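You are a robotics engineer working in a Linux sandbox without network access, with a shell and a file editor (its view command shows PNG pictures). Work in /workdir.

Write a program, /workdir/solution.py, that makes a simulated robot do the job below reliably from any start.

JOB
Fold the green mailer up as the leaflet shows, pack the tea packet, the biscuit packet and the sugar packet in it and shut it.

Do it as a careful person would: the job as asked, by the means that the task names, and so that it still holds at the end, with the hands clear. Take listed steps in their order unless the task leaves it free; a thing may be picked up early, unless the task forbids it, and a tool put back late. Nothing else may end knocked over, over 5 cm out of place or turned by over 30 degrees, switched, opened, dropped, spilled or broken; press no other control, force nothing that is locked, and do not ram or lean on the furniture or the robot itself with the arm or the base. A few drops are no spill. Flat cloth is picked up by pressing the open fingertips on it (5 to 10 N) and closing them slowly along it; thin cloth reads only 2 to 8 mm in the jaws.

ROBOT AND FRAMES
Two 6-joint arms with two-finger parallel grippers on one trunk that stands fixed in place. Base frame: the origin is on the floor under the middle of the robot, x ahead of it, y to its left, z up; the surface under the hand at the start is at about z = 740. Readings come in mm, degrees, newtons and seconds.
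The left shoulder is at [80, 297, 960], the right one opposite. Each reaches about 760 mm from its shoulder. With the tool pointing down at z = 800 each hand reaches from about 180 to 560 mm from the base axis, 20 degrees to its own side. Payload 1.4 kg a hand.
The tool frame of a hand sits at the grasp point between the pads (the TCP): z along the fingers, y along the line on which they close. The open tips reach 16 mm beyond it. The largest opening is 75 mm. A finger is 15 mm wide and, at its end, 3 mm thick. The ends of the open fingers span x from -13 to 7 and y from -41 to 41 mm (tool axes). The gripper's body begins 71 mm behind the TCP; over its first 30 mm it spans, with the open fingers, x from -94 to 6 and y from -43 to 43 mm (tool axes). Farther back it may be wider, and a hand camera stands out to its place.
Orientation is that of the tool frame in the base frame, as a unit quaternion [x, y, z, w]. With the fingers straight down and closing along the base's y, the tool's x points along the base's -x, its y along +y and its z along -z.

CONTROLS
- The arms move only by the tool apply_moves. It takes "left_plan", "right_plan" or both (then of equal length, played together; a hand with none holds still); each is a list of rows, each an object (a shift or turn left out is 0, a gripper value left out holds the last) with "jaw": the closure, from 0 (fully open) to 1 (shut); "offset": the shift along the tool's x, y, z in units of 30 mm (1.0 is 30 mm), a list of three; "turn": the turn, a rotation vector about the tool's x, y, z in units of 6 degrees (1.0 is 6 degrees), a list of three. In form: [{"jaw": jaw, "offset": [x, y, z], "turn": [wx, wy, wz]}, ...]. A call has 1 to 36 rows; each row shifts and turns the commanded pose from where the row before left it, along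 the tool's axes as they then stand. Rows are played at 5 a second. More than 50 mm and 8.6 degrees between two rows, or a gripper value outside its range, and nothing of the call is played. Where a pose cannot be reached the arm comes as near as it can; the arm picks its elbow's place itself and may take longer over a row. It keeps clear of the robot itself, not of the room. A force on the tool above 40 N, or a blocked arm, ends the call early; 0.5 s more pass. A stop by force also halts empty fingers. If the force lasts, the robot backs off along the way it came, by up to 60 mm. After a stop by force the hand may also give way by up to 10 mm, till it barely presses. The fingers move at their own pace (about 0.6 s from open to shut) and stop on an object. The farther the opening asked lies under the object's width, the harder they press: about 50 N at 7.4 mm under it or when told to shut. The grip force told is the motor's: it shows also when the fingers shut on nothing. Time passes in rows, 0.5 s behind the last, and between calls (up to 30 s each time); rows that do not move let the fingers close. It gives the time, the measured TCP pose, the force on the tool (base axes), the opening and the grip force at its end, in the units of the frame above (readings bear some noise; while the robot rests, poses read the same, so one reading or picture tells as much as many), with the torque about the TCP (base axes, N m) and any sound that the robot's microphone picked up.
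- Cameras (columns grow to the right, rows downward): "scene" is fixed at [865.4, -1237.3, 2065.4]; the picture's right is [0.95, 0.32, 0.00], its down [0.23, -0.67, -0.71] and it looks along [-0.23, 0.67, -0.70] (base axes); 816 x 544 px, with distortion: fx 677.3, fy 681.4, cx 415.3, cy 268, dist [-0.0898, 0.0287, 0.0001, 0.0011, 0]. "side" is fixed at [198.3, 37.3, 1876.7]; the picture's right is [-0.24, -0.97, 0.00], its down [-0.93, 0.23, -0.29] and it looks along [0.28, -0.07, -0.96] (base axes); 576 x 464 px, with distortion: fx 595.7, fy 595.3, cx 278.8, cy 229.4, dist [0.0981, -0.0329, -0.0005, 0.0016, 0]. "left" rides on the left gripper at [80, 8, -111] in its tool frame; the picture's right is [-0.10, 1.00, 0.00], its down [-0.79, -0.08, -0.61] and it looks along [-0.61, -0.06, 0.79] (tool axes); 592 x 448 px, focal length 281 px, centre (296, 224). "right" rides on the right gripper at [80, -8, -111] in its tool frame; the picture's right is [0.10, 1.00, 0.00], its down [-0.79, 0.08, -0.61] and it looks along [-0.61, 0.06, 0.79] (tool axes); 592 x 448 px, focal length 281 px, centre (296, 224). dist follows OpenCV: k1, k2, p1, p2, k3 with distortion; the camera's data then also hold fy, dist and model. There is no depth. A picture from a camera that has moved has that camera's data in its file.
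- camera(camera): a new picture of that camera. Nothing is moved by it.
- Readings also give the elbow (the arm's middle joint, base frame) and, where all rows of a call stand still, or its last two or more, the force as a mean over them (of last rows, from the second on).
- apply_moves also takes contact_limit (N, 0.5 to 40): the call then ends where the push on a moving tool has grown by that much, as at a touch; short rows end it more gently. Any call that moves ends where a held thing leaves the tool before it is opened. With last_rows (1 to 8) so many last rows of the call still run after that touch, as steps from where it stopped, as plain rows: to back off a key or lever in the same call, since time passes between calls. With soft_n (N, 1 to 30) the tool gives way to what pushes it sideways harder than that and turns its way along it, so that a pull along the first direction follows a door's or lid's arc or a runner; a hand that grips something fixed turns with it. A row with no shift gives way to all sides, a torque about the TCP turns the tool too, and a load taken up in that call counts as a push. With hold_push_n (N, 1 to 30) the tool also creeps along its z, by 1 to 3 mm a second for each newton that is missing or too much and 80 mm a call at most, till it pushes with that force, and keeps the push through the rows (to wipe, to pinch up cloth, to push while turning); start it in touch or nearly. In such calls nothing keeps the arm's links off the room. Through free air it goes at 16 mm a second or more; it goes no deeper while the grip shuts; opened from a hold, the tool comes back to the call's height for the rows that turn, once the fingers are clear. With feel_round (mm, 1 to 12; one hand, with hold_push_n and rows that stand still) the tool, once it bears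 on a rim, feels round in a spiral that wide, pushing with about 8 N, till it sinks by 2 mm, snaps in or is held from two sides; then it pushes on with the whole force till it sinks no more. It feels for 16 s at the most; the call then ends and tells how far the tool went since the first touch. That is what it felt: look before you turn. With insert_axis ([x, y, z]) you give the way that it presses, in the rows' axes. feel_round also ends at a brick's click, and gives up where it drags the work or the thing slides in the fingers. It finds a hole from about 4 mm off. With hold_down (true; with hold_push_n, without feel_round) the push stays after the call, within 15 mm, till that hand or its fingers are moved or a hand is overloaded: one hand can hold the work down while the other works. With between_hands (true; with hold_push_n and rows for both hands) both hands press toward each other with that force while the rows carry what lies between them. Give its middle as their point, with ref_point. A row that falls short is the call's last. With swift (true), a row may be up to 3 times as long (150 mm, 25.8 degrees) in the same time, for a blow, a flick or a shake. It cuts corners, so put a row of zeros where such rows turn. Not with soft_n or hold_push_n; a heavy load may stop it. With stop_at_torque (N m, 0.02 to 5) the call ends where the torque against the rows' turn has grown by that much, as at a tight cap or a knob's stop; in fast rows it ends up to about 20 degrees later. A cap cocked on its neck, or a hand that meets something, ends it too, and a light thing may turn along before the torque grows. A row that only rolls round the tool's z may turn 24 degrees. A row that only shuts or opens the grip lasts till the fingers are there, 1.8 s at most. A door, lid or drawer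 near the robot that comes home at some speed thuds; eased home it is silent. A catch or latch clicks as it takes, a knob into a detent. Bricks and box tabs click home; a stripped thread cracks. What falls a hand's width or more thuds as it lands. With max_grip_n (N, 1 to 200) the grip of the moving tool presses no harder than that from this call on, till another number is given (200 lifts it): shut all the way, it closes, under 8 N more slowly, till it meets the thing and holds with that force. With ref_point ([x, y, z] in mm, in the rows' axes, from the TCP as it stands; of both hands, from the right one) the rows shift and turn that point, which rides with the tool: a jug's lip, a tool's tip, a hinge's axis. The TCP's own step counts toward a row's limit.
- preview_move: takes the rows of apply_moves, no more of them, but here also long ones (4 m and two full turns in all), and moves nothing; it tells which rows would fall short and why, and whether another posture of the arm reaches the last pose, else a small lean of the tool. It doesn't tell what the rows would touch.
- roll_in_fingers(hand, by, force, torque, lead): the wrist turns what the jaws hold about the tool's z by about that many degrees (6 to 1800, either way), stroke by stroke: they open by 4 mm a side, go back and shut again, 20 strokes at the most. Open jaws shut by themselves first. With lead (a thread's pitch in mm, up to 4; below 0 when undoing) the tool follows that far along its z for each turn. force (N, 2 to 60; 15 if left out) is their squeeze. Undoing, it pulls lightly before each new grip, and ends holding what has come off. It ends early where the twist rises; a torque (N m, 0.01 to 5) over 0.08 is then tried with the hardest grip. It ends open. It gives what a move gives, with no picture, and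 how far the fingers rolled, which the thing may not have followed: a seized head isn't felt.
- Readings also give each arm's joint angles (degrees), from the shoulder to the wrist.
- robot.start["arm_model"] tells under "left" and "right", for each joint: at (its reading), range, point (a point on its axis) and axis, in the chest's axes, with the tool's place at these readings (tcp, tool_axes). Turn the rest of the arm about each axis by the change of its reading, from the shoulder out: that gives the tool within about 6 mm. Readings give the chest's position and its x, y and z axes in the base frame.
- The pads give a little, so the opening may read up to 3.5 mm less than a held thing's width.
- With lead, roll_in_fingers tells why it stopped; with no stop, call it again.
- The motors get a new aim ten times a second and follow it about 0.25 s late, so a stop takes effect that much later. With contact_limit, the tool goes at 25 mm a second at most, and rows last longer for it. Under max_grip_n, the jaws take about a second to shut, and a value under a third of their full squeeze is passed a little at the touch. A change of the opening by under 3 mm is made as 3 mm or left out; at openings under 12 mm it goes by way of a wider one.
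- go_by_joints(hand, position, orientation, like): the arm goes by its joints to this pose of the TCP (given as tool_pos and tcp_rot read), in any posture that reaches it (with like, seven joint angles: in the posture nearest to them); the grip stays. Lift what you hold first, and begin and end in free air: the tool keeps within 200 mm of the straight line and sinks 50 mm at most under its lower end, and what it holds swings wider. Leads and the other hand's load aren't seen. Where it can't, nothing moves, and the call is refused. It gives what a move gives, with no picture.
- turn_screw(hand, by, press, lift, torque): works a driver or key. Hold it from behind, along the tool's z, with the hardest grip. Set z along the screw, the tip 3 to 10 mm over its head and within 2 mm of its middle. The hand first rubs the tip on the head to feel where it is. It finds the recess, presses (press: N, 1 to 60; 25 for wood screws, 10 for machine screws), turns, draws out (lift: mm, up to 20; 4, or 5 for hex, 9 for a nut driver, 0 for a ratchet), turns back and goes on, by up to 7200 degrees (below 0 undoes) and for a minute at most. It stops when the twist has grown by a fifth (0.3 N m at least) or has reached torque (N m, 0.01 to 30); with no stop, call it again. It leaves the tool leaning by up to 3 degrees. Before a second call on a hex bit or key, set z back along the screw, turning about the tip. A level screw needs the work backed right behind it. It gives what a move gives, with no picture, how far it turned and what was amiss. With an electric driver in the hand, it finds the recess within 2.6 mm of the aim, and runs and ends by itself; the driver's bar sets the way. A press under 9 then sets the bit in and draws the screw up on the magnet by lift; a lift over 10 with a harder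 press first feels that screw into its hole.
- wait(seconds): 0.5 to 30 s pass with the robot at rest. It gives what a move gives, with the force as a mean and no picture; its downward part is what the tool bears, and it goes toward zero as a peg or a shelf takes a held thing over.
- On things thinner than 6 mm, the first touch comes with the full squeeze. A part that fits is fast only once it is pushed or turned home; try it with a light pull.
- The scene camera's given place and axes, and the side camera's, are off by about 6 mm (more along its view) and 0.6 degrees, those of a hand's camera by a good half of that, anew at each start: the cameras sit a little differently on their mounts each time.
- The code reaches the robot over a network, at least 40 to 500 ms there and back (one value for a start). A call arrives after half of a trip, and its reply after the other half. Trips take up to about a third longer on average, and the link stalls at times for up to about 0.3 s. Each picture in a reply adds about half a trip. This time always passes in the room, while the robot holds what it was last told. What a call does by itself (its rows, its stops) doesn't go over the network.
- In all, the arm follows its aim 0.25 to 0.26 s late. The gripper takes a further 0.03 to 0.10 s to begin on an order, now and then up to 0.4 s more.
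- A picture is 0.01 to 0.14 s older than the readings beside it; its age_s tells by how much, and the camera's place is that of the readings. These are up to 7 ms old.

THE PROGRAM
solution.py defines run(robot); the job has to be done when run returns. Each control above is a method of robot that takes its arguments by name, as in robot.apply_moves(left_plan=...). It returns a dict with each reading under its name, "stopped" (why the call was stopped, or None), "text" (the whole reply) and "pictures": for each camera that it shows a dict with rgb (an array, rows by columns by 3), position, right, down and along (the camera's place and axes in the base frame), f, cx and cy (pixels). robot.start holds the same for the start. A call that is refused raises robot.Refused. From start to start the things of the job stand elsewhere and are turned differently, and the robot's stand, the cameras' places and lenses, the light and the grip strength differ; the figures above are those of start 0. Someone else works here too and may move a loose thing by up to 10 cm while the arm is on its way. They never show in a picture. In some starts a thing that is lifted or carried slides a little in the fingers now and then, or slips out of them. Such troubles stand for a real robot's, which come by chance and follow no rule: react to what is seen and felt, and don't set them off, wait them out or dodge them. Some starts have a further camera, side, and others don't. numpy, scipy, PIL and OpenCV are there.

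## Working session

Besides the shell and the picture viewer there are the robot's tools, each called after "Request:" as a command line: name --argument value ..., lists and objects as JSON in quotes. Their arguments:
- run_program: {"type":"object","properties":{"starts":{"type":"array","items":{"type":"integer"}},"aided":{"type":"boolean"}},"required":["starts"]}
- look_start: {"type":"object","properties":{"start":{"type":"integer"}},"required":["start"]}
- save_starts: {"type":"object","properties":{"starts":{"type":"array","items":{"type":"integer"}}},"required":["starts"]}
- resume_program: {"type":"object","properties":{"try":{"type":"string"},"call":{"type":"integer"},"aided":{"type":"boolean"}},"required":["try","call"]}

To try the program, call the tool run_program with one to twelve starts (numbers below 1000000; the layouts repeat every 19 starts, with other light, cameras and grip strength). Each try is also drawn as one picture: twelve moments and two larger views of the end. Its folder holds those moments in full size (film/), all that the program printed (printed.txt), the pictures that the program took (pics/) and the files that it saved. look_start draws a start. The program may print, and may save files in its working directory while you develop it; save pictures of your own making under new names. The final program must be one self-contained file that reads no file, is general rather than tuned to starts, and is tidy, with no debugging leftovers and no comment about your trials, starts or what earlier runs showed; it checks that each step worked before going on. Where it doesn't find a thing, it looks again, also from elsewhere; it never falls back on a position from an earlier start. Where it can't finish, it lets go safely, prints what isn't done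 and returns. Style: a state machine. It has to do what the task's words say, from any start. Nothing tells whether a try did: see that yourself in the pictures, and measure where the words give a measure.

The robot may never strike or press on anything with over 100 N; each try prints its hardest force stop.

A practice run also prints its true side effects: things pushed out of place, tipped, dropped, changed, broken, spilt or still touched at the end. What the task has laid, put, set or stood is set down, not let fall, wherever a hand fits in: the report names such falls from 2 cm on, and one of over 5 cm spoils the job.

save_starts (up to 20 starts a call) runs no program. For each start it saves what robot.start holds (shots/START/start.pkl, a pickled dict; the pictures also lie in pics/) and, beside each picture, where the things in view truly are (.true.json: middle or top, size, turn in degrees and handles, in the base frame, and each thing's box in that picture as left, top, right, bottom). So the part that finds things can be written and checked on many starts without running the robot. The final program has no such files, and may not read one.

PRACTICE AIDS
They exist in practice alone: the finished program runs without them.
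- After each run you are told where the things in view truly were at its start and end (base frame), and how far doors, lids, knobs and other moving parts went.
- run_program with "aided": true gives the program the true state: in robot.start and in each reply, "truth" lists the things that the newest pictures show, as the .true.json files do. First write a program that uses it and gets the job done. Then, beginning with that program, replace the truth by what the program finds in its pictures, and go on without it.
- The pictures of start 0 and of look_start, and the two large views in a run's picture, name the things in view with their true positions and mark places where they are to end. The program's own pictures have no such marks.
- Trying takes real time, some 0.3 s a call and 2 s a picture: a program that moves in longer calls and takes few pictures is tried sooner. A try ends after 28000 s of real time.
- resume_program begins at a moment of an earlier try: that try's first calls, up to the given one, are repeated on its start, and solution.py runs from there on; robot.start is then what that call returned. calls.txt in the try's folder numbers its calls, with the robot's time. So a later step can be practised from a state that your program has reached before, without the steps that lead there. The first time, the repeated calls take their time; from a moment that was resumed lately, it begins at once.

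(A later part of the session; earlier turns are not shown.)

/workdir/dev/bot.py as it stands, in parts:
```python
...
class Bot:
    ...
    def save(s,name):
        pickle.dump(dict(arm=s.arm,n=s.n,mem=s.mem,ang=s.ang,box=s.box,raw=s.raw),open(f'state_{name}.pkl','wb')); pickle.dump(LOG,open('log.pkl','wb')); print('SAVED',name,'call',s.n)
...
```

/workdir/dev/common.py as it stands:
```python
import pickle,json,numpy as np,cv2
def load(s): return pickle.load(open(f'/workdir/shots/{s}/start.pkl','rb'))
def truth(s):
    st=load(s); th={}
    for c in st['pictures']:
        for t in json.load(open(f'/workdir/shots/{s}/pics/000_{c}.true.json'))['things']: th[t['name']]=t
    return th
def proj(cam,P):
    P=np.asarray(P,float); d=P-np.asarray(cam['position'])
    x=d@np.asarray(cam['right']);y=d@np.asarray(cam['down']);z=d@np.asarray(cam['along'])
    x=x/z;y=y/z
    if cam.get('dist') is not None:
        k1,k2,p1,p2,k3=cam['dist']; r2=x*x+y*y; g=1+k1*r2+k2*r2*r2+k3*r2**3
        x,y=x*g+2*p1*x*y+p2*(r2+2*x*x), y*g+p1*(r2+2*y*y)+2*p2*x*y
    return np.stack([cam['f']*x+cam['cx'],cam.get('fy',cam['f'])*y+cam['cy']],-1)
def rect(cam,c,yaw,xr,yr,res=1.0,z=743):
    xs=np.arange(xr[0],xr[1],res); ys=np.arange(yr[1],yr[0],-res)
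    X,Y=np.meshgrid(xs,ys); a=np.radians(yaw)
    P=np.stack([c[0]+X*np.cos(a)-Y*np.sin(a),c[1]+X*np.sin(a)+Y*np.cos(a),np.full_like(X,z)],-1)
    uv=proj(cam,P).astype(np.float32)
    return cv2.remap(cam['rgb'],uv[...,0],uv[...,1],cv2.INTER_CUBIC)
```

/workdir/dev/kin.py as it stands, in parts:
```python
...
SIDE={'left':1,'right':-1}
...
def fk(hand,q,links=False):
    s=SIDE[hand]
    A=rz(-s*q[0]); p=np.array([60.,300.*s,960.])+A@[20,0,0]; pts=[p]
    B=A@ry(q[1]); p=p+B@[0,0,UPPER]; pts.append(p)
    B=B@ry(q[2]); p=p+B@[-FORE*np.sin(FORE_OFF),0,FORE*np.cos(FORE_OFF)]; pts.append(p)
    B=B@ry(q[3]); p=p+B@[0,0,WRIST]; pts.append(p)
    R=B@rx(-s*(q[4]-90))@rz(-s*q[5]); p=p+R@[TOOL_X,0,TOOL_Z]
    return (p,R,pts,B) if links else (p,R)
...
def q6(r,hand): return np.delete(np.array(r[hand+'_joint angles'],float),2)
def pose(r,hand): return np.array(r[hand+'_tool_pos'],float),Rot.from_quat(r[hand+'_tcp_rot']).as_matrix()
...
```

```bash
cd /workdir; python3 - <<'E'
import glob,pickle
from collections import Counter
for d in sorted(glob.glob('runs/*')):
    c=Counter(p.split('_')[-1][:-4] for p in glob.glob(d+'/pics/*.png'))
    if c.get('left') or c.get('right'): print(d,dict(c))
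E
python3 - <<'E'
import sys; sys.path.insert(0,'/workdir/dev')
from common import *
from kin import *
np.set_printoptions(precision=2,suppress=True,linewidth=200)
for s in range(19):
    st=load(s); o=[]
    for h in SIDE:
        p,R=pose(st,h); c=st['pictures'][h]; o+=list(R.T@(np.array(c['position'])-p))+[c['f']]
    t=truth(s)
    print(s,np.array(o),st['chest position'],t['green mailer']['centre'],t['green mailer']['yaw'],[ (k.split()[0],v['centre'][:2],v['yaw'],v['size']) for k,v in t.items() if 'packet' in k][:3])
print(st.keys())
E
```

```text
runs/002_start0 {'scene': 2, 'left': 1, 'right': 3, 'side': 1}
runs/003_start12 {'left': 4, 'scene': 2, 'right': 5, 'side': 1}
runs/004_start12 {'right': 5, 'scene': 2, 'left': 2, 'side': 1}
runs/005_start12 {'scene': 1, 'right': 5}
runs/006_start9 {'left': 10, 'scene': 1, 'right': 1, 'side': 1}
runs/007_start12 {'scene': 2, 'right': 6, 'left': 1, 'side': 1}
runs/008_start12 {'left': 3, 'scene': 2, 'right': 7, 'side': 1}
runs/009_start12 {'right': 4, 'scene': 1, 'left': 1}
runs/010_start12 {'right': 5}
runs/011_start12 {'right': 3, 'scene': 1}
runs/012_start12 {'right': 3, 'left': 1}
runs/013_start12 {'right': 3, 'left': 1}
runs/014_start12 {'right': 3}
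runs/015_start12 {'scene': 1, 'right': 2}
runs/017_start12 {'right': 27, 'left': 27, 'scene': 1, 'side': 1}
runs/017_start31 {'left': 27, 'right': 27, 'scene': 1, 'side': 1}
runs/018_start12 {'scene': 2, 'left': 1, 'right': 3, 'side': 1}
runs/021_start12 {'scene': 1, 'left': 1}
runs/023_start12 {'left': 2, 'scene': 2, 'side': 2, 'right': 2}
runs/024_start12 {'scene': 1, 'left': 1, 'right': 1, 'side': 1}
runs/025_start12 {'scene': 1, 'left': 1, 'right': 1, 'side': 1}
runs/026_start12 {'left': 2, 'scene': 2, 'right': 2, 'side': 2}
runs/027_start12 {'scene': 1, 'left': 1, 'right': 1, 'side': 1}
runs/028_start12 {'scene': 5, 'left': 2, 'right': 2, 'side': 1}
runs/029_start12 {'scene': 1, 'left': 1, 'right': 1, 'side': 1}
runs/030_start12 {'scene': 2, 'left': 1, 'right': 1, 'side': 1}
runs/034_start12 {'left': 1, 'scene': 3}
runs/036_start12 {'scene': 4, 'left': 2, 'right': 1, 'side': 1}
runs/040_start12 {'scene': 1, 'left': 1, 'right': 1, 'side': 1}
runs/041_start12 {'scene': 7, 'right': 1}
runs/051_start12 {'right': 2, 'left': 3}
runs/052_start12 {'left': 2, 'right': 2}
runs/053_start12 {'right': 2}
runs/057_start12 {'scene': 1, 'left': 2}
runs/060_start12 {'scene': 1, 'right': 1}
0 [  80.69    8.15 -111.33  280.9    80.49   -7.46 -111.46  280.9 ] [0.1, 0.1, 960.0] [449.0, 50.0, 741.0] -57.0 [('tea', [373.0, 398.0], -24.0, [92.0, 54.0, 17.0]), ('biscuit', [532.0, 409.0], -113.0, [88.0, 48.0, 16.0]), ('sugar', [481.0, -223.0], -51.0, [72.0, 38.0, 16.0])]
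1 [  80.73    8.51 -111.27  280.9    80.03   -7.4  -111.14  280.9 ] [0.1, 0.0, 960.0] [506.0, 18.0, 741.0] 113.0 [('tea', [370.0, 368.0], -38.0, [92.0, 54.0, 17.0]), ('biscuit', [585.0, 255.0], -108.0, [88.0, 48.0, 16.0]), ('sugar', [437.0, -332.0], -109.0, [72.0, 38.0, 16.0])]
2 [  80.81    7.61 -111.31  280.9    80.69   -7.34 -111.33  280.9 ] [-0.1, 0.1, 960.0] [407.0, 51.0, 741.0] -68.0 [('tea', [541.0, 334.0], 177.0, [92.0, 54.0, 17.0]), ('biscuit', [328.0, 374.0], 165.0, [88.0, 48.0, 16.0]), ('sugar', [301.0, -214.0], 55.0, [72.0, 38.0, 16.0])]
3 [  79.68    8.16 -111.54  280.9    80.31   -8.07 -111.22  280.9 ] [0.1, 0.2, 960.0] [398.0, 27.0, 741.0] -58.0 [('tea', [364.0, 323.0], 176.0, [92.0, 54.0, 17.0]), ('biscuit', [507.0, 348.0], 55.0, [88.0, 48.0, 16.0]), ('sugar', [345.0, -200.0], 128.0, [72.0, 38.0, 16.0])]
4 [  79.73    7.87 -111.39  280.9    80.04   -8.23 -111.09  280.9 ] [-0.1, -0.1, 960.0] [470.0, 54.0, 741.0] -46.0 [('tea', [378.0, 435.0], 65.0, [92.0, 54.0, 17.0]), ('biscuit', [427.0, 309.0], 179.0, [88.0, 48.0, 16.0]), ('sugar', [382.0, -350.0], -48.0, [72.0, 38.0, 16.0])]
5 [  79.45    8.3  -111.56  280.9    80.09   -8.26 -111.41  280.9 ] [-0.2, 0.1, 960.0] [464.0, -28.0, 741.0] 149.0 [('tea', [529.0, 277.0], -151.0, [92.0, 54.0, 17.0]), ('biscuit', [332.0, 213.0], -79.0, [88.0, 48.0, 16.0]), ('sugar', [534.0, -309.0], 102.0, [72.0, 38.0, 16.0])]
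6 [  80.58    6.95 -111.4   280.9    80.94   -8.08 -111.57  280.9 ] [0.0, -0.1, 959.8] [455.0, -142.0, 741.0] 53.0 [('tea', [333.0, 301.0], -109.0, [92.0, 54.0, 17.0]), ('biscuit', [560.0, 150.0], 126.0, [88.0, 48.0, 16.0]), ('sugar', [343.0, -433.0], -71.0, [72.0, 38.0, 16.0])]
7 [  79.86    7.28 -111.04  280.9    80.32   -8.27 -111.3   280.9 ] [-0.0, 0.2, 960.0] [310.0, 3.0, 741.0] -91.0 [('tea', [439.0, 266.0], 176.0, [92.0, 54.0, 17.0]), ('biscuit', [388.0, 381.0], 93.0, [88.0, 48.0, 16.0]), ('sugar', [417.0, -380.0], 7.0, [72.0, 38.0, 16.0])]
8 [  79.94    8.11 -111.45  280.9    79.96   -8.26 -111.16  280.9 ] [0.1, -0.1, 959.8] [398.0, 77.0, 741.0] -67.0 [('tea', [440.0, 499.0], -164.0, [92.0, 54.0, 17.0]), ('biscuit', [335.0, 408.0], 163.0, [88.0, 48.0, 16.0]), ('sugar', [503.0, -230.0], -144.0, [72.0, 38.0, 16.0])]
9 [  80.54    7.11 -111.19  280.9    81.07   -8.31 -111.18  280.9 ] [0.1, 0.1, 959.9] [453.0, 105.0, 741.0] -88.0 [('tea', [661.0, 330.0], 0.0, [92.0, 54.0, 17.0]), ('biscuit', [657.0, 435.0], -176.0, [88.0, 48.0, 16.0]), ('sugar', [408.0, -241.0], 118.0, [72.0, 38.0, 16.0])]
10 [  80.27    8.34 -111.59  280.9    80.15   -7.4  -111.58  280.9 ] [0.0, -0.0, 960.1] [375.0, -75.0, 741.0] -40.0 [('tea', [237.0, 230.0], 124.0, [92.0, 54.0, 17.0]), ('biscuit', [297.0, 353.0], -77.0, [88.0, 48.0, 16.0]), ('sugar', [269.0, -333.0], -129.0, [72.0, 38.0, 16.0])]
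11 [  80.54    7.28 -111.4   280.9    80.65   -8.   -111.29  280.9 ] [0.1, 0.1, 960.0] [401.0, -124.0, 741.0] -90.0 [('tea', [392.0, 214.0], 139.0, [92.0, 54.0, 17.0]), ('biscuit', [569.0, 248.0], 82.0, [88.0, 48.0, 16.0]), ('sugar', [570.0, -335.0], -106.0, [72.0, 38.0, 16.0])]
12 [  80.76    8.43 -111.33  280.9    80.02   -7.64 -111.37  280.9 ] [0.0, -0.0, 960.2] [408.0, 50.0, 741.0] -90.0 [('tea', [303.0, 476.0], 45.0, [92.0, 54.0, 17.0]), ('biscuit', [433.0, 354.0], -27.0, [88.0, 48.0, 16.0]), ('sugar', [297.0, -202.0], -116.0, [72.0, 38.0, 16.0])]
13 [  79.81    8.93 -111.53  280.9    79.69   -7.76 -111.48  280.9 ] [-0.0, 0.1, 960.0] [421.0, 25.0, 741.0] -101.0 [('tea', [420.0, 459.0], -10.0, [92.0, 54.0, 17.0]), ('biscuit', [582.0, 301.0], 170.0, [88.0, 48.0, 16.0]), ('sugar', [393.0, -291.0], -59.0, [72.0, 38.0, 16.0])]
14 [  80.31    8.61 -111.35  280.9    80.26   -7.25 -111.25  280.9 ] [0.1, 0.1, 960.1] [450.0, 16.0, 741.0] -32.0 [('tea', [426.0, 470.0], 107.0, [92.0, 54.0, 17.0]), ('biscuit', [359.0, 266.0], -28.0, [88.0, 48.0, 16.0]), ('sugar', [389.0, -223.0], -89.0, [72.0, 38.0, 16.0])]
15 [  78.88    7.83 -110.65  280.9    80.02   -8.57 -111.63  280.9 ] [0.0, 0.1, 960.0] [378.0, 95.0, 741.0] -77.0 [('tea', [565.0, 512.0], 54.0, [92.0, 54.0, 17.0]), ('biscuit', [580.0, 391.0], 90.0, [88.0, 48.0, 16.0]), ('sugar', [323.0, -192.0], -120.0, [72.0, 38.0, 16.0])]
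16 [  80.18    8.58 -111.36  280.9    80.07   -7.7  -111.02  280.9 ] [0.2, 0.1, 960.1] [433.0, -37.0, 741.0] -33.0 [('tea', [538.0, 432.0], 67.0, [92.0, 54.0, 17.0]), ('biscuit', [686.0, 314.0], 78.0, [88.0, 48.0, 16.0]), ('sugar', [496.0, -397.0], -78.0, [72.0, 38.0, 16.0])]
17 [  80.55    6.57 -111.43  280.9    80.81   -8.55 -111.28  280.9 ] [-0.0, 0.0, 960.0] [492.0, -158.0, 741.0] -147.0 [('tea', [561.0, 193.0], -52.0, [92.0, 54.0, 17.0]), ('biscuit', [360.0, 107.0], 21.0, [88.0, 48.0, 16.0]), ('sugar', [350.0, -425.0], -60.0, [72.0, 38.0, 16.0])]
18 [  80.57    7.48 -111.59  280.9    80.97   -7.78 -111.14  280.9 ] [0.0, -0.1, 959.9] [524.0, -123.0, 741.0] 35.0 [('tea', [349.0, 245.0], -157.0, [92.0, 54.0, 17.0]), ('biscuit', [486.0, 238.0], -8.0, [88.0, 48.0, 16.0]), ('sugar', [334.0, -465.0], -63.0, [72.0, 38.0, 16.0])]
dict_keys(['stopped', 'text', 't', 'left_tool_pos', 'left_tcp_rot', 'left_force', 'left_torque', 'left_grip_width', 'left_grasp_force', 'left_joint angles', 'left_elbow', 'right_tool_pos', 'right_tcp_rot', 'right_force', 'right_torque', 'right_grip_width', 'right_grasp_force', 'right_joint angles', 'right_elbow', 'chest position', 'chest axes', 'pictures', 'arm_model'])
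```

```bash
cd /workdir; ls runs/051_start12/pics runs/052_start12/pics runs/057_start12/pics runs/060_start12/pics runs/053_start12/pics| grep -E "(left|right).png|runs"; python3 - <<'E'
import glob
from PIL import Image
fs=[f for r in ('051','052','057','060') for f in sorted(glob.glob(f'/workdir/runs/{r}_start12/pics/*.png')) if 'scene' not in f]
print(fs)
fs=[fs[i] for i in (0,2,4,6,9,11)]
W=Image.new('RGB',(592*3,448*2))
for i,f in enumerate(fs): W.paste(Image.open(f),(i%3*592,i//3*448))
W.save('/workdir/tmp/a.png')
E
```

```text
runs/051_start12/pics:
280_left.png
281_right.png
289_left.png
290_right.png
294_left.png
runs/052_start12/pics:
292_left.png
293_right.png
297_left.png
299_right.png
runs/053_start12/pics:
290_right.png
295_right.png
runs/057_start12/pics:
272_left.png
276_left.png
runs/060_start12/pics:
275_right.png
['/workdir/runs/051_start12/pics/280_left.png', '/workdir/runs/051_start12/pics/281_right.png', '/workdir/runs/051_start12/pics/289_left.png', '/workdir/runs/051_start12/pics/290_right.png', '/workdir/runs/051_start12/pics/294_left.png', '/workdir/runs/052_start12/pics/292_left.png', '/workdir/runs/052_start12/pics/293_right.png', '/workdir/runs/052_start12/pics/297_left.png', '/workdir/runs/052_start12/pics/299_right.png', '/workdir/runs/057_start12/pics/272_left.png', '/workdir/runs/057_start12/pics/276_left.png', '/workdir/runs/060_start12/pics/275_right.png']
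```

View /workdir/tmp/a.png

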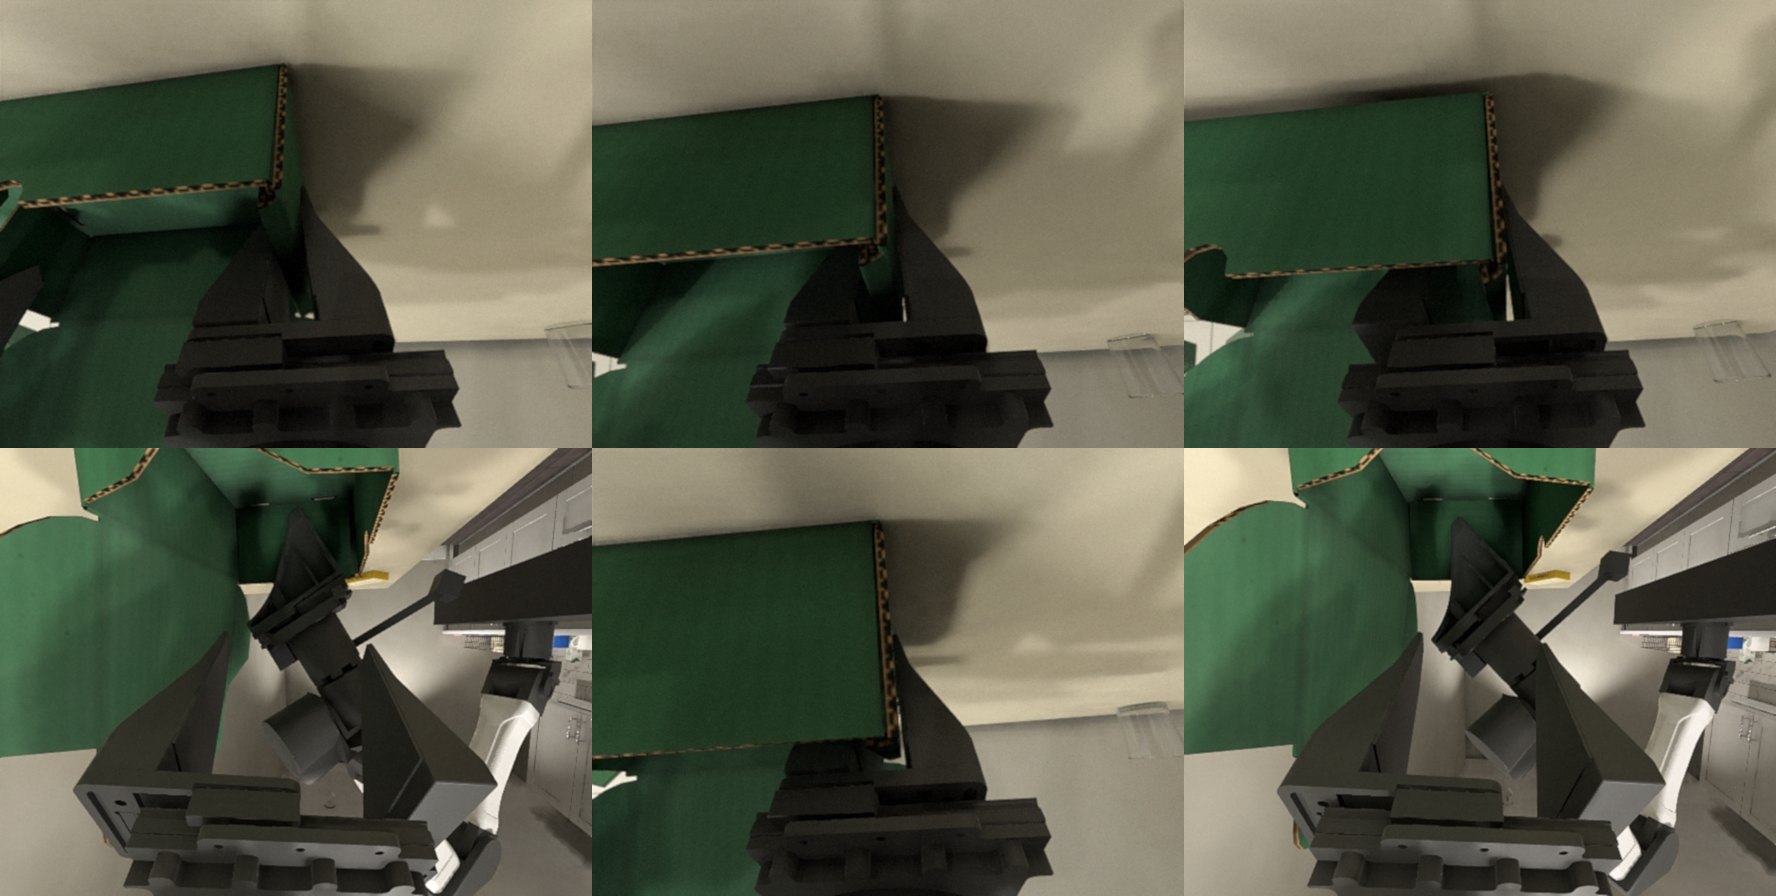

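```bash
cd /workdir; python3 - <<'E'
import sys; sys.path.insert(0,'/workdir/dev')
from common import *
from kin import *
import model
np.set_printoptions(precision=2,suppress=True,linewidth=220)
import pickle
# camera pose vs joints
d=[]
for s in range(19):
    st=load(s)
    for h in SIDE:
        p,R=fk(h,q6(st,h)); c=st['pictures'][h]; C=np.array([c['right'],c['down'],c['along']]).T
        d.append((h,R.T@(np.array(c['position'])-p),R.T@C))
for h in SIDE:
    P=np.array([x[1] for x in d if x[0]==h]); Rs=Rot.from_matrix(np.array([x[2] for x in d if x[0]==h])); m=Rs.mean()
    print(h,P.mean(0),P.std(0),np.degrees((m.inv()*Rs).as_rotvec()).std(0)); print(np.array2string(m.as_matrix().T,precision=4), np.array2string(m.as_rotvec(),precision=4))
def ch(p): p=np.array(p,float); return p/p.sum()
for s in range(19):
    st=load(s); t=truth(s); o=f'{s:2d}'
    for cn in ('scene','side','left','right'):
        c=st['pictures'][cn]; im=c['rgb'].astype(float); S=im.sum(2)+1
        g=(im[...,1]-np.maximum(im[...,0],im[...,2]))/S
        m=(g>.06)&(S>60); bright=S>np.percentile(S,80)
        o+=f' | {cn[:2]} g{np.median(im[m],0).astype(int) if m.sum()>500 else "-"} t{np.median(im[bright],0).astype(int)}'
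    print(o)
E
python3 - <<'E'
import sys; sys.path.insert(0,'/workdir/dev')
from PIL import Image
W=Image.new('RGB',(444*4,336*3))
for i,(s,c) in enumerate([(0,'left'),(1,'right'),(5,'left'),(6,'right'),(9,'left'),(9,'right'),(7,'right'),(17,'left'),(18,'right'),(15,'left'),(10,'left'),(16,'right')]):
    W.paste(Image.open(f'/workdir/shots/{s}/pics/000_{c}.png').resize((444,336)),(i%4*444,i//4*336))
W.save('/workdir/tmp/a.png')
E
```

```text
left [  80.35    8.04 -111.48] [0.56 0.53 0.27] [0.08 0.06 0.07]
[[-0.0975  0.9952 -0.    ]
 [-0.7869 -0.0771 -0.6123]
 [-0.6094 -0.0597  0.7906]] [-0.4966 -0.5477  1.6016]
right [  80.29   -7.93 -111.32] [0.45 0.38 0.2 ] [0.07 0.07 0.06]
[[ 0.0975  0.9952  0.0001]
 [-0.787   0.0772 -0.6121]
 [-0.6092  0.0596  0.7908]] [-0.5335 -0.4838  1.4154]
 0 | sc g[ 85 125  91] t[239 228 203] | si g[ 64 101  76] t[212 208 191] | le g[ 70 109  82] t[190 184 163] | ri g[ 69 106  81] t[217 212 189]
 1 | sc g[56 89 69] t[187 186 173] | si g[ 66 109  86] t[193 197 188] | le g[63 97 74] t[182 178 159] | ri g[ 62 101  81] t[202 205 191]
 2 | sc g[ 71 110  80] t[225 221 198] | si g[ 69 109  78] t[208 207 180] | le g[ 66 107  78] t[189 193 167] | ri g[ 76 116  84] t[244 237 201]
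 3 | sc g[ 67 109  82] t[210 215 199] | si g[ 63 101  74] t[213 212 191] | le g[59 94 68] t[167 163 139] | ri g[ 72 118  91] t[231 237 213]
 4 | sc g[53 83 61] t[189 189 171] | si g[52 80 58] t[186 179 155] | le g[58 90 65] t[171 164 140] | ri g[61 93 68] t[212 206 181]
 5 | sc g[61 93 67] t[193 185 162] | si g[56 91 69] t[182 183 169] | le g[62 95 67] t[176 167 138] | ri g[ 73 107  76] t[224 205 172]
 6 | sc g[ 72 108  76] t[234 222 191] | si g[ 70 102  69] t[221 204 170] | le g[ 76 110  76] t[225 209 173] | ri g[61 95 66] t[195 188 159]
 7 | sc g[ 68 105  76] t[227 223 197] | si g[ 69 103  73] t[231 220 185] | le g[62 97 71] t[172 168 147] | ri g[ 71 109  77] t[227 218 186]
 8 | sc g[62 95 69] t[171 162 140] | si g[63 96 68] t[208 202 175] | le g[61 94 69] t[172 166 142] | ri g[62 96 71] t[209 201 176]
 9 | sc g[ 98 146 104] t[255 255 252] | si g[ 85 124  85] t[250 231 198] | le g[ 72 115  84] t[209 211 183] | ri g[ 84 128  92] t[253 243 208]
10 | sc g[ 69 100  71] t[222 205 175] | si g[67 96 68] t[221 202 174] | le g[ 68 104  75] t[190 183 156] | ri g[123 179 132] t[255 255 255]
11 | sc g[ 76 113  81] t[202 190 166] | si g[63 99 72] t[205 200 179] | le g[ 66 101  73] t[171 164 140] | ri g[ 72 111  85] t[217 209 192]
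12 | sc g[ 67 104  77] t[203 198 176] | si g[62 98 73] t[184 187 168] | le g[64 96 70] t[184 174 150] | ri g[66 99 71] t[224 211 179]
13 | sc g[60 91 63] t[189 180 150] | si g[ 69 108  76] t[215 209 176] | le g[52 81 56] t[151 143 120] | ri g[ 75 119  87] t[235 233 200]
14 | sc g[ 71 110  82] t[233 231 211] | si g[ 70 102  73] t[229 211 180] | le g[61 97 72] t[177 175 155] | ri g[ 69 105  77] t[218 209 180]
15 | sc g[50 81 63] t[172 174 160] | si g[ 62 100  77] t[204 206 188] | le g[50 83 65] t[147 148 132] | ri g[50 81 62] t[166 167 150]
16 | sc g[58 89 63] t[171 164 139] | si g[56 85 59] t[188 180 150] | le g[53 80 56] t[160 153 127] | ri g[ 70 107  75] t[218 208 169]
17 | sc g[ 64 104  77] t[192 193 171] | si g[ 64 104  78] t[208 213 194] | le g[ 68 109  80] t[188 186 161] | ri g[ 78 118  85] t[236 223 188]
18 | sc g[ 72 103  69] t[229 210 171] | si g[ 74 105  69] t[238 214 171] | le g[61 91 61] t[179 169 138] | ri g[ 67 101  68] t[201 192 154]
```

View /workdir/tmp/a.png

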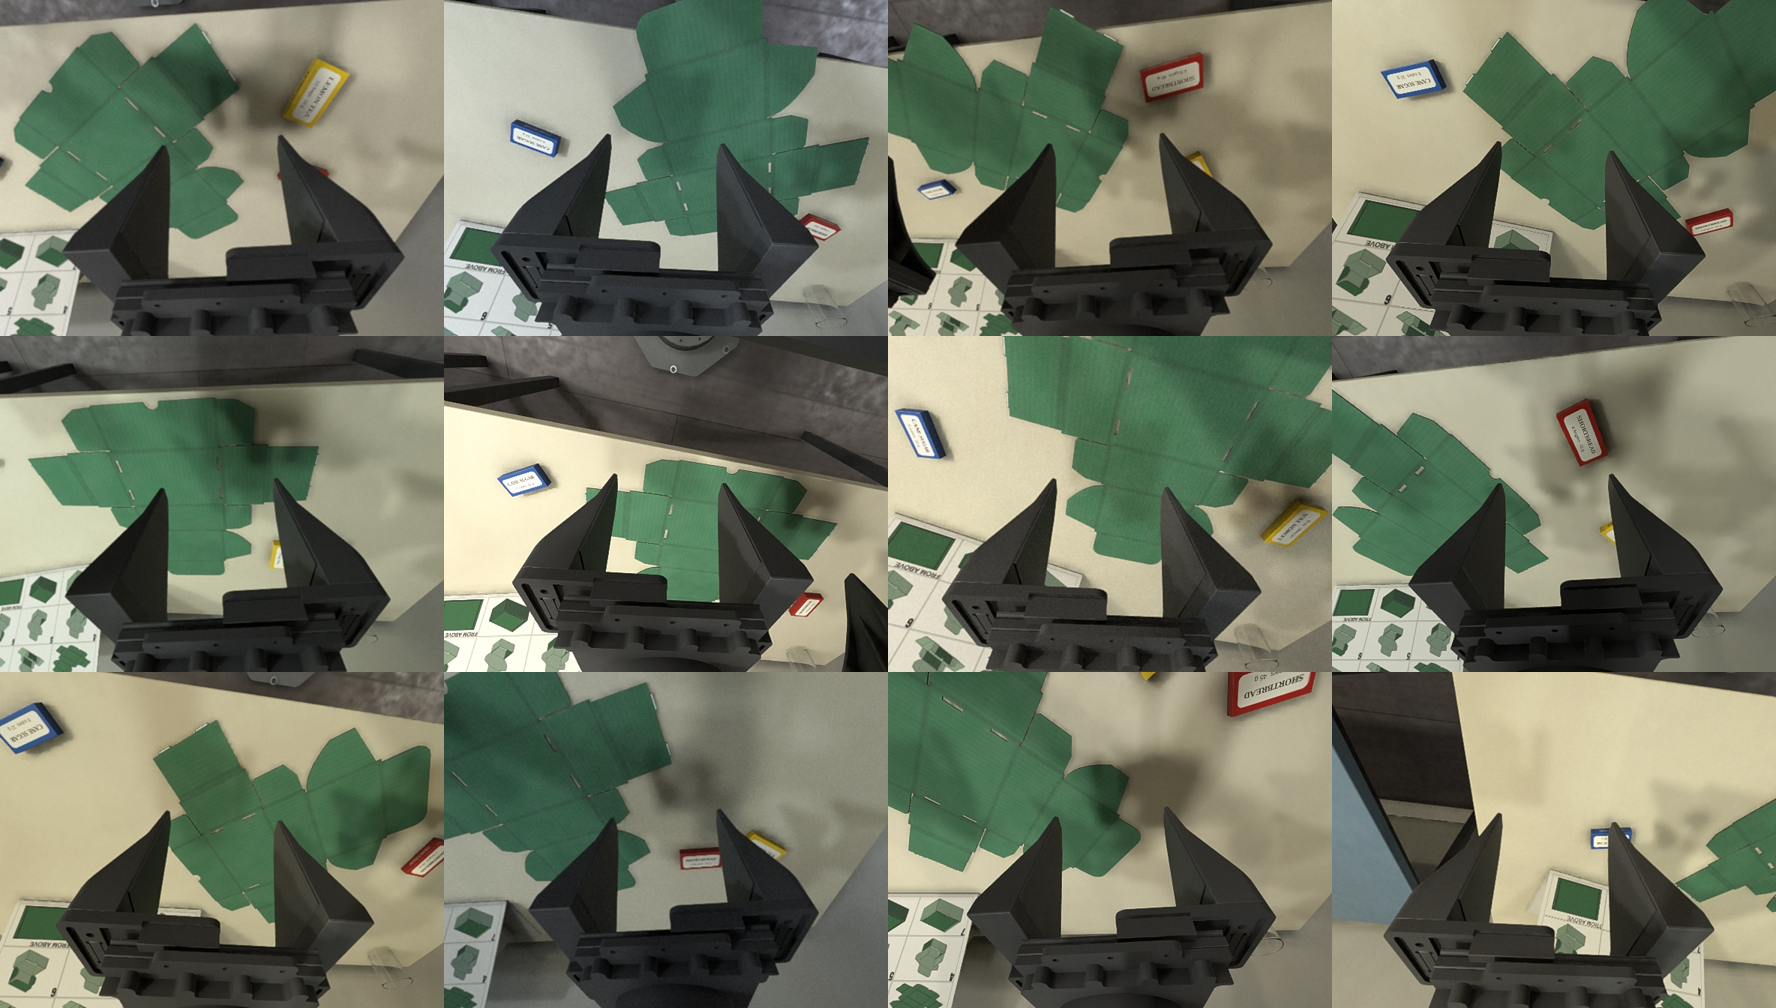

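```bash
mkdir -p /workdir/src; cd /workdir; python3 - <<'E'
import sys,glob,pickle; sys.path.insert(0,'/workdir/dev')
from common import *
from PIL import Image,ImageDraw
ims=[]
for h in ('left','right'):
    a=np.max([load(s)['pictures'][h]['rgb'] for s in range(19)],0); ims.append(a)
print({pickle.load(open(f,'rb'))['r']['left_grip_width'] for f in glob.glob('runs/017_start12/l*.pkl') if 'log' not in f})
ims.append(np.array(Image.open('runs/051_start12/pics/280_left.png'))[...,:3]*2)
W=Image.fromarray(np.hstack(ims).astype(np.uint8)); d=ImageDraw.Draw(W)
for k in range(3):
  for x in range(0,592,50):
    d.line([(k*592+x,150),(k*592+x,448)],fill=(255,0,0)); d.text((k*592+x+2,140),str(x),fill=(255,0,0))
for y in range(150,448,50): d.line([(0,y),(1776,y)],fill=(255,0,0))
W.save('tmp/a.png')
d=pickle.load(open('runs/017_start12/l3.pkl','rb')); print(d.keys())
E
cat dev/geo.py | head -60
```

```text
{75.1}
dict_keys(['pic', 'r', 'truth'])
import numpy as np, cv2
from scipy.spatial import cKDTree, ConvexHull
from kin import *
from model import PANELS, frames, CARD
from PIL import Image, ImageDraw
# hand as convex pieces in tool frame
SEC=[(16,-4.5,6.5,2),(-11,-28,6.5,6.5),(-32,-48,6.5,14),(-52,-92,6.5,22),(-62,-92,6.5,22)]
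def boxv(x,y,z): return np.array([[a,b,c] for a in x for b in y for c in z],float)
def cyl(c,ax,r,h0,h1):
    ax=np.array(ax,float); u=np.cross(ax,[.3,.5,.8]); u/=np.linalg.norm(u); v=np.cross(ax,u)
    return np.array([np.array(c)+ax*h+r*(u*np.cos(t)+v*np.sin(t)) for h in (h0,h1) for t in np.arange(12)*np.pi/6])
def pieces(hand,w):
    out=[]
    for s in (1,-1):
        for i,(a,b) in enumerate(zip(SEC,SEC[1:])):
            out.append((f'f{"+-"[s<0]}{i}',np.vstack([boxv((q[1],q[2]),(s*w/2,s*(w/2+q[3])),(q[0],)) for q in (a,b)])))
    out.append(('body',boxv((-94,6),(-45,45),(-60,-101))))
    out.append(('motor',cyl((-44,0,0),(0,0,1),30,-195,-101)))
    y=8*SIDE[hand]; A=ry(-37.6)
    out.append(('cam',boxv((-21,21),(-21,21),(-23,2))@A.T+[80,y,-111]))
    out.append(('stalk',boxv((-15,85),(y-10,y+10),(-140,-125))))
    return out
_c={}
def cloud(hand,w,step=3.0):
    k=(hand,round(w),step)
    if k not in _c:
        P=[];N=[]
        for n,v in pieces(hand,w):
            st=step if n[0]=='f' else 2.5*step
            for t in ConvexHull(v).simplices:
                a,b,c=v[t]; m=int(max(np.linalg.norm(b-a),np.linalg.norm(c-a),np.linalg.norm(c-b))/st)+1
                p=np.array([a+(b-a)*i/m+(c-a)*j/m for i in range(m+1) for j in range(m+1-i)]); P.append(p); N+=[n]*len(p)
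        P=np.vstack(P); _,i=np.unique(np.round(P/(step/2)),axis=0,return_index=True); _c[k]=(P[i],np.array(N)[i])
    return _c[k]
def arm_pieces(hand,pose):
    q,m=ik(hand,*pose); p,R,pts,B=fk(hand,q,True)
    return [('j5',cyl(pts[3],B[:,0],33,-100,30)),('j4',cyl(pts[2],B[:,1],32,-38,38)),('l4',cyl(pts[2],B[:,2],28,0,74)),('fore',cyl(pts[1],unit(pts[2]-pts[1]),28,0,252))]
def world(hand,pose,w,arm=True):
    P,N=cloud(hand,w); P=P@pose[1].T+pose[0]
    if arm:
        for n,v in arm_pieces(hand,pose):
            v=np.vstack([v[:12]+(v[12:]-v[:12])*u for u in np.linspace(0,1,12)]); P=np.vstack([P,v]); N=np.r_[N,[n]*len(v)]
    return P,N
def hands(pl,wl,pr,wr):
    A,NA=world('left',pl,wl); B,NB=world('right',pr,wr); d,i=cKDTree(A).query(B); k=d.argmin(); return round(d[k],1),str(NA[i[k]]),str(NB[k])
def polydist(poly,p):
    poly=np.asarray(poly,float); e=np.roll(poly,-1,0)-poly; d=p[:,None]-poly[None]
    u=np.clip((d*e).sum(-1)/(e*e).sum(-1),0,1); dist=np.linalg.norm(d-u[...,None]*e,axis=-1).min(1)
    ins=((e[:,0]*d[...,1]-e[:,1]*d[...,0])>=0).all(1); return np.where(ins,-dist,dist)
def card(hand,pose,w,fr,angles,lim=8):
    P,N=world(hand,pose,w); Q=(P-fr[0])@fr[1]; out={}
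    if Q[:,2].min()<lim: out['table']=(round(Q[:,2].min(),1),str(N[Q[:,2].argmin()]))
    for n,(R,t) in frames(angles).items():
        L=(Q-t)@R; dz=np.abs(L[:,2]-CARD/2)-CARD/2; m=dz<lim
        if not m.any(): continue
        dp=polydist(PANELS[n][3],L[m,:2]); d=np.where((dp<0)|(dz[m]<0),np.maximum(dp,dz[m]),np.hypot(dp,dz[m])); k=d.argmin()
        if d[k]<lim: out[n]=(round(d[k],1),str(N[m][k]))
    return out
def draw(fr,angles,hs,views=((200,25),(270,5),(180,89)),size=440,span=520,centre=(0,0,70)):
    polys=[]
```

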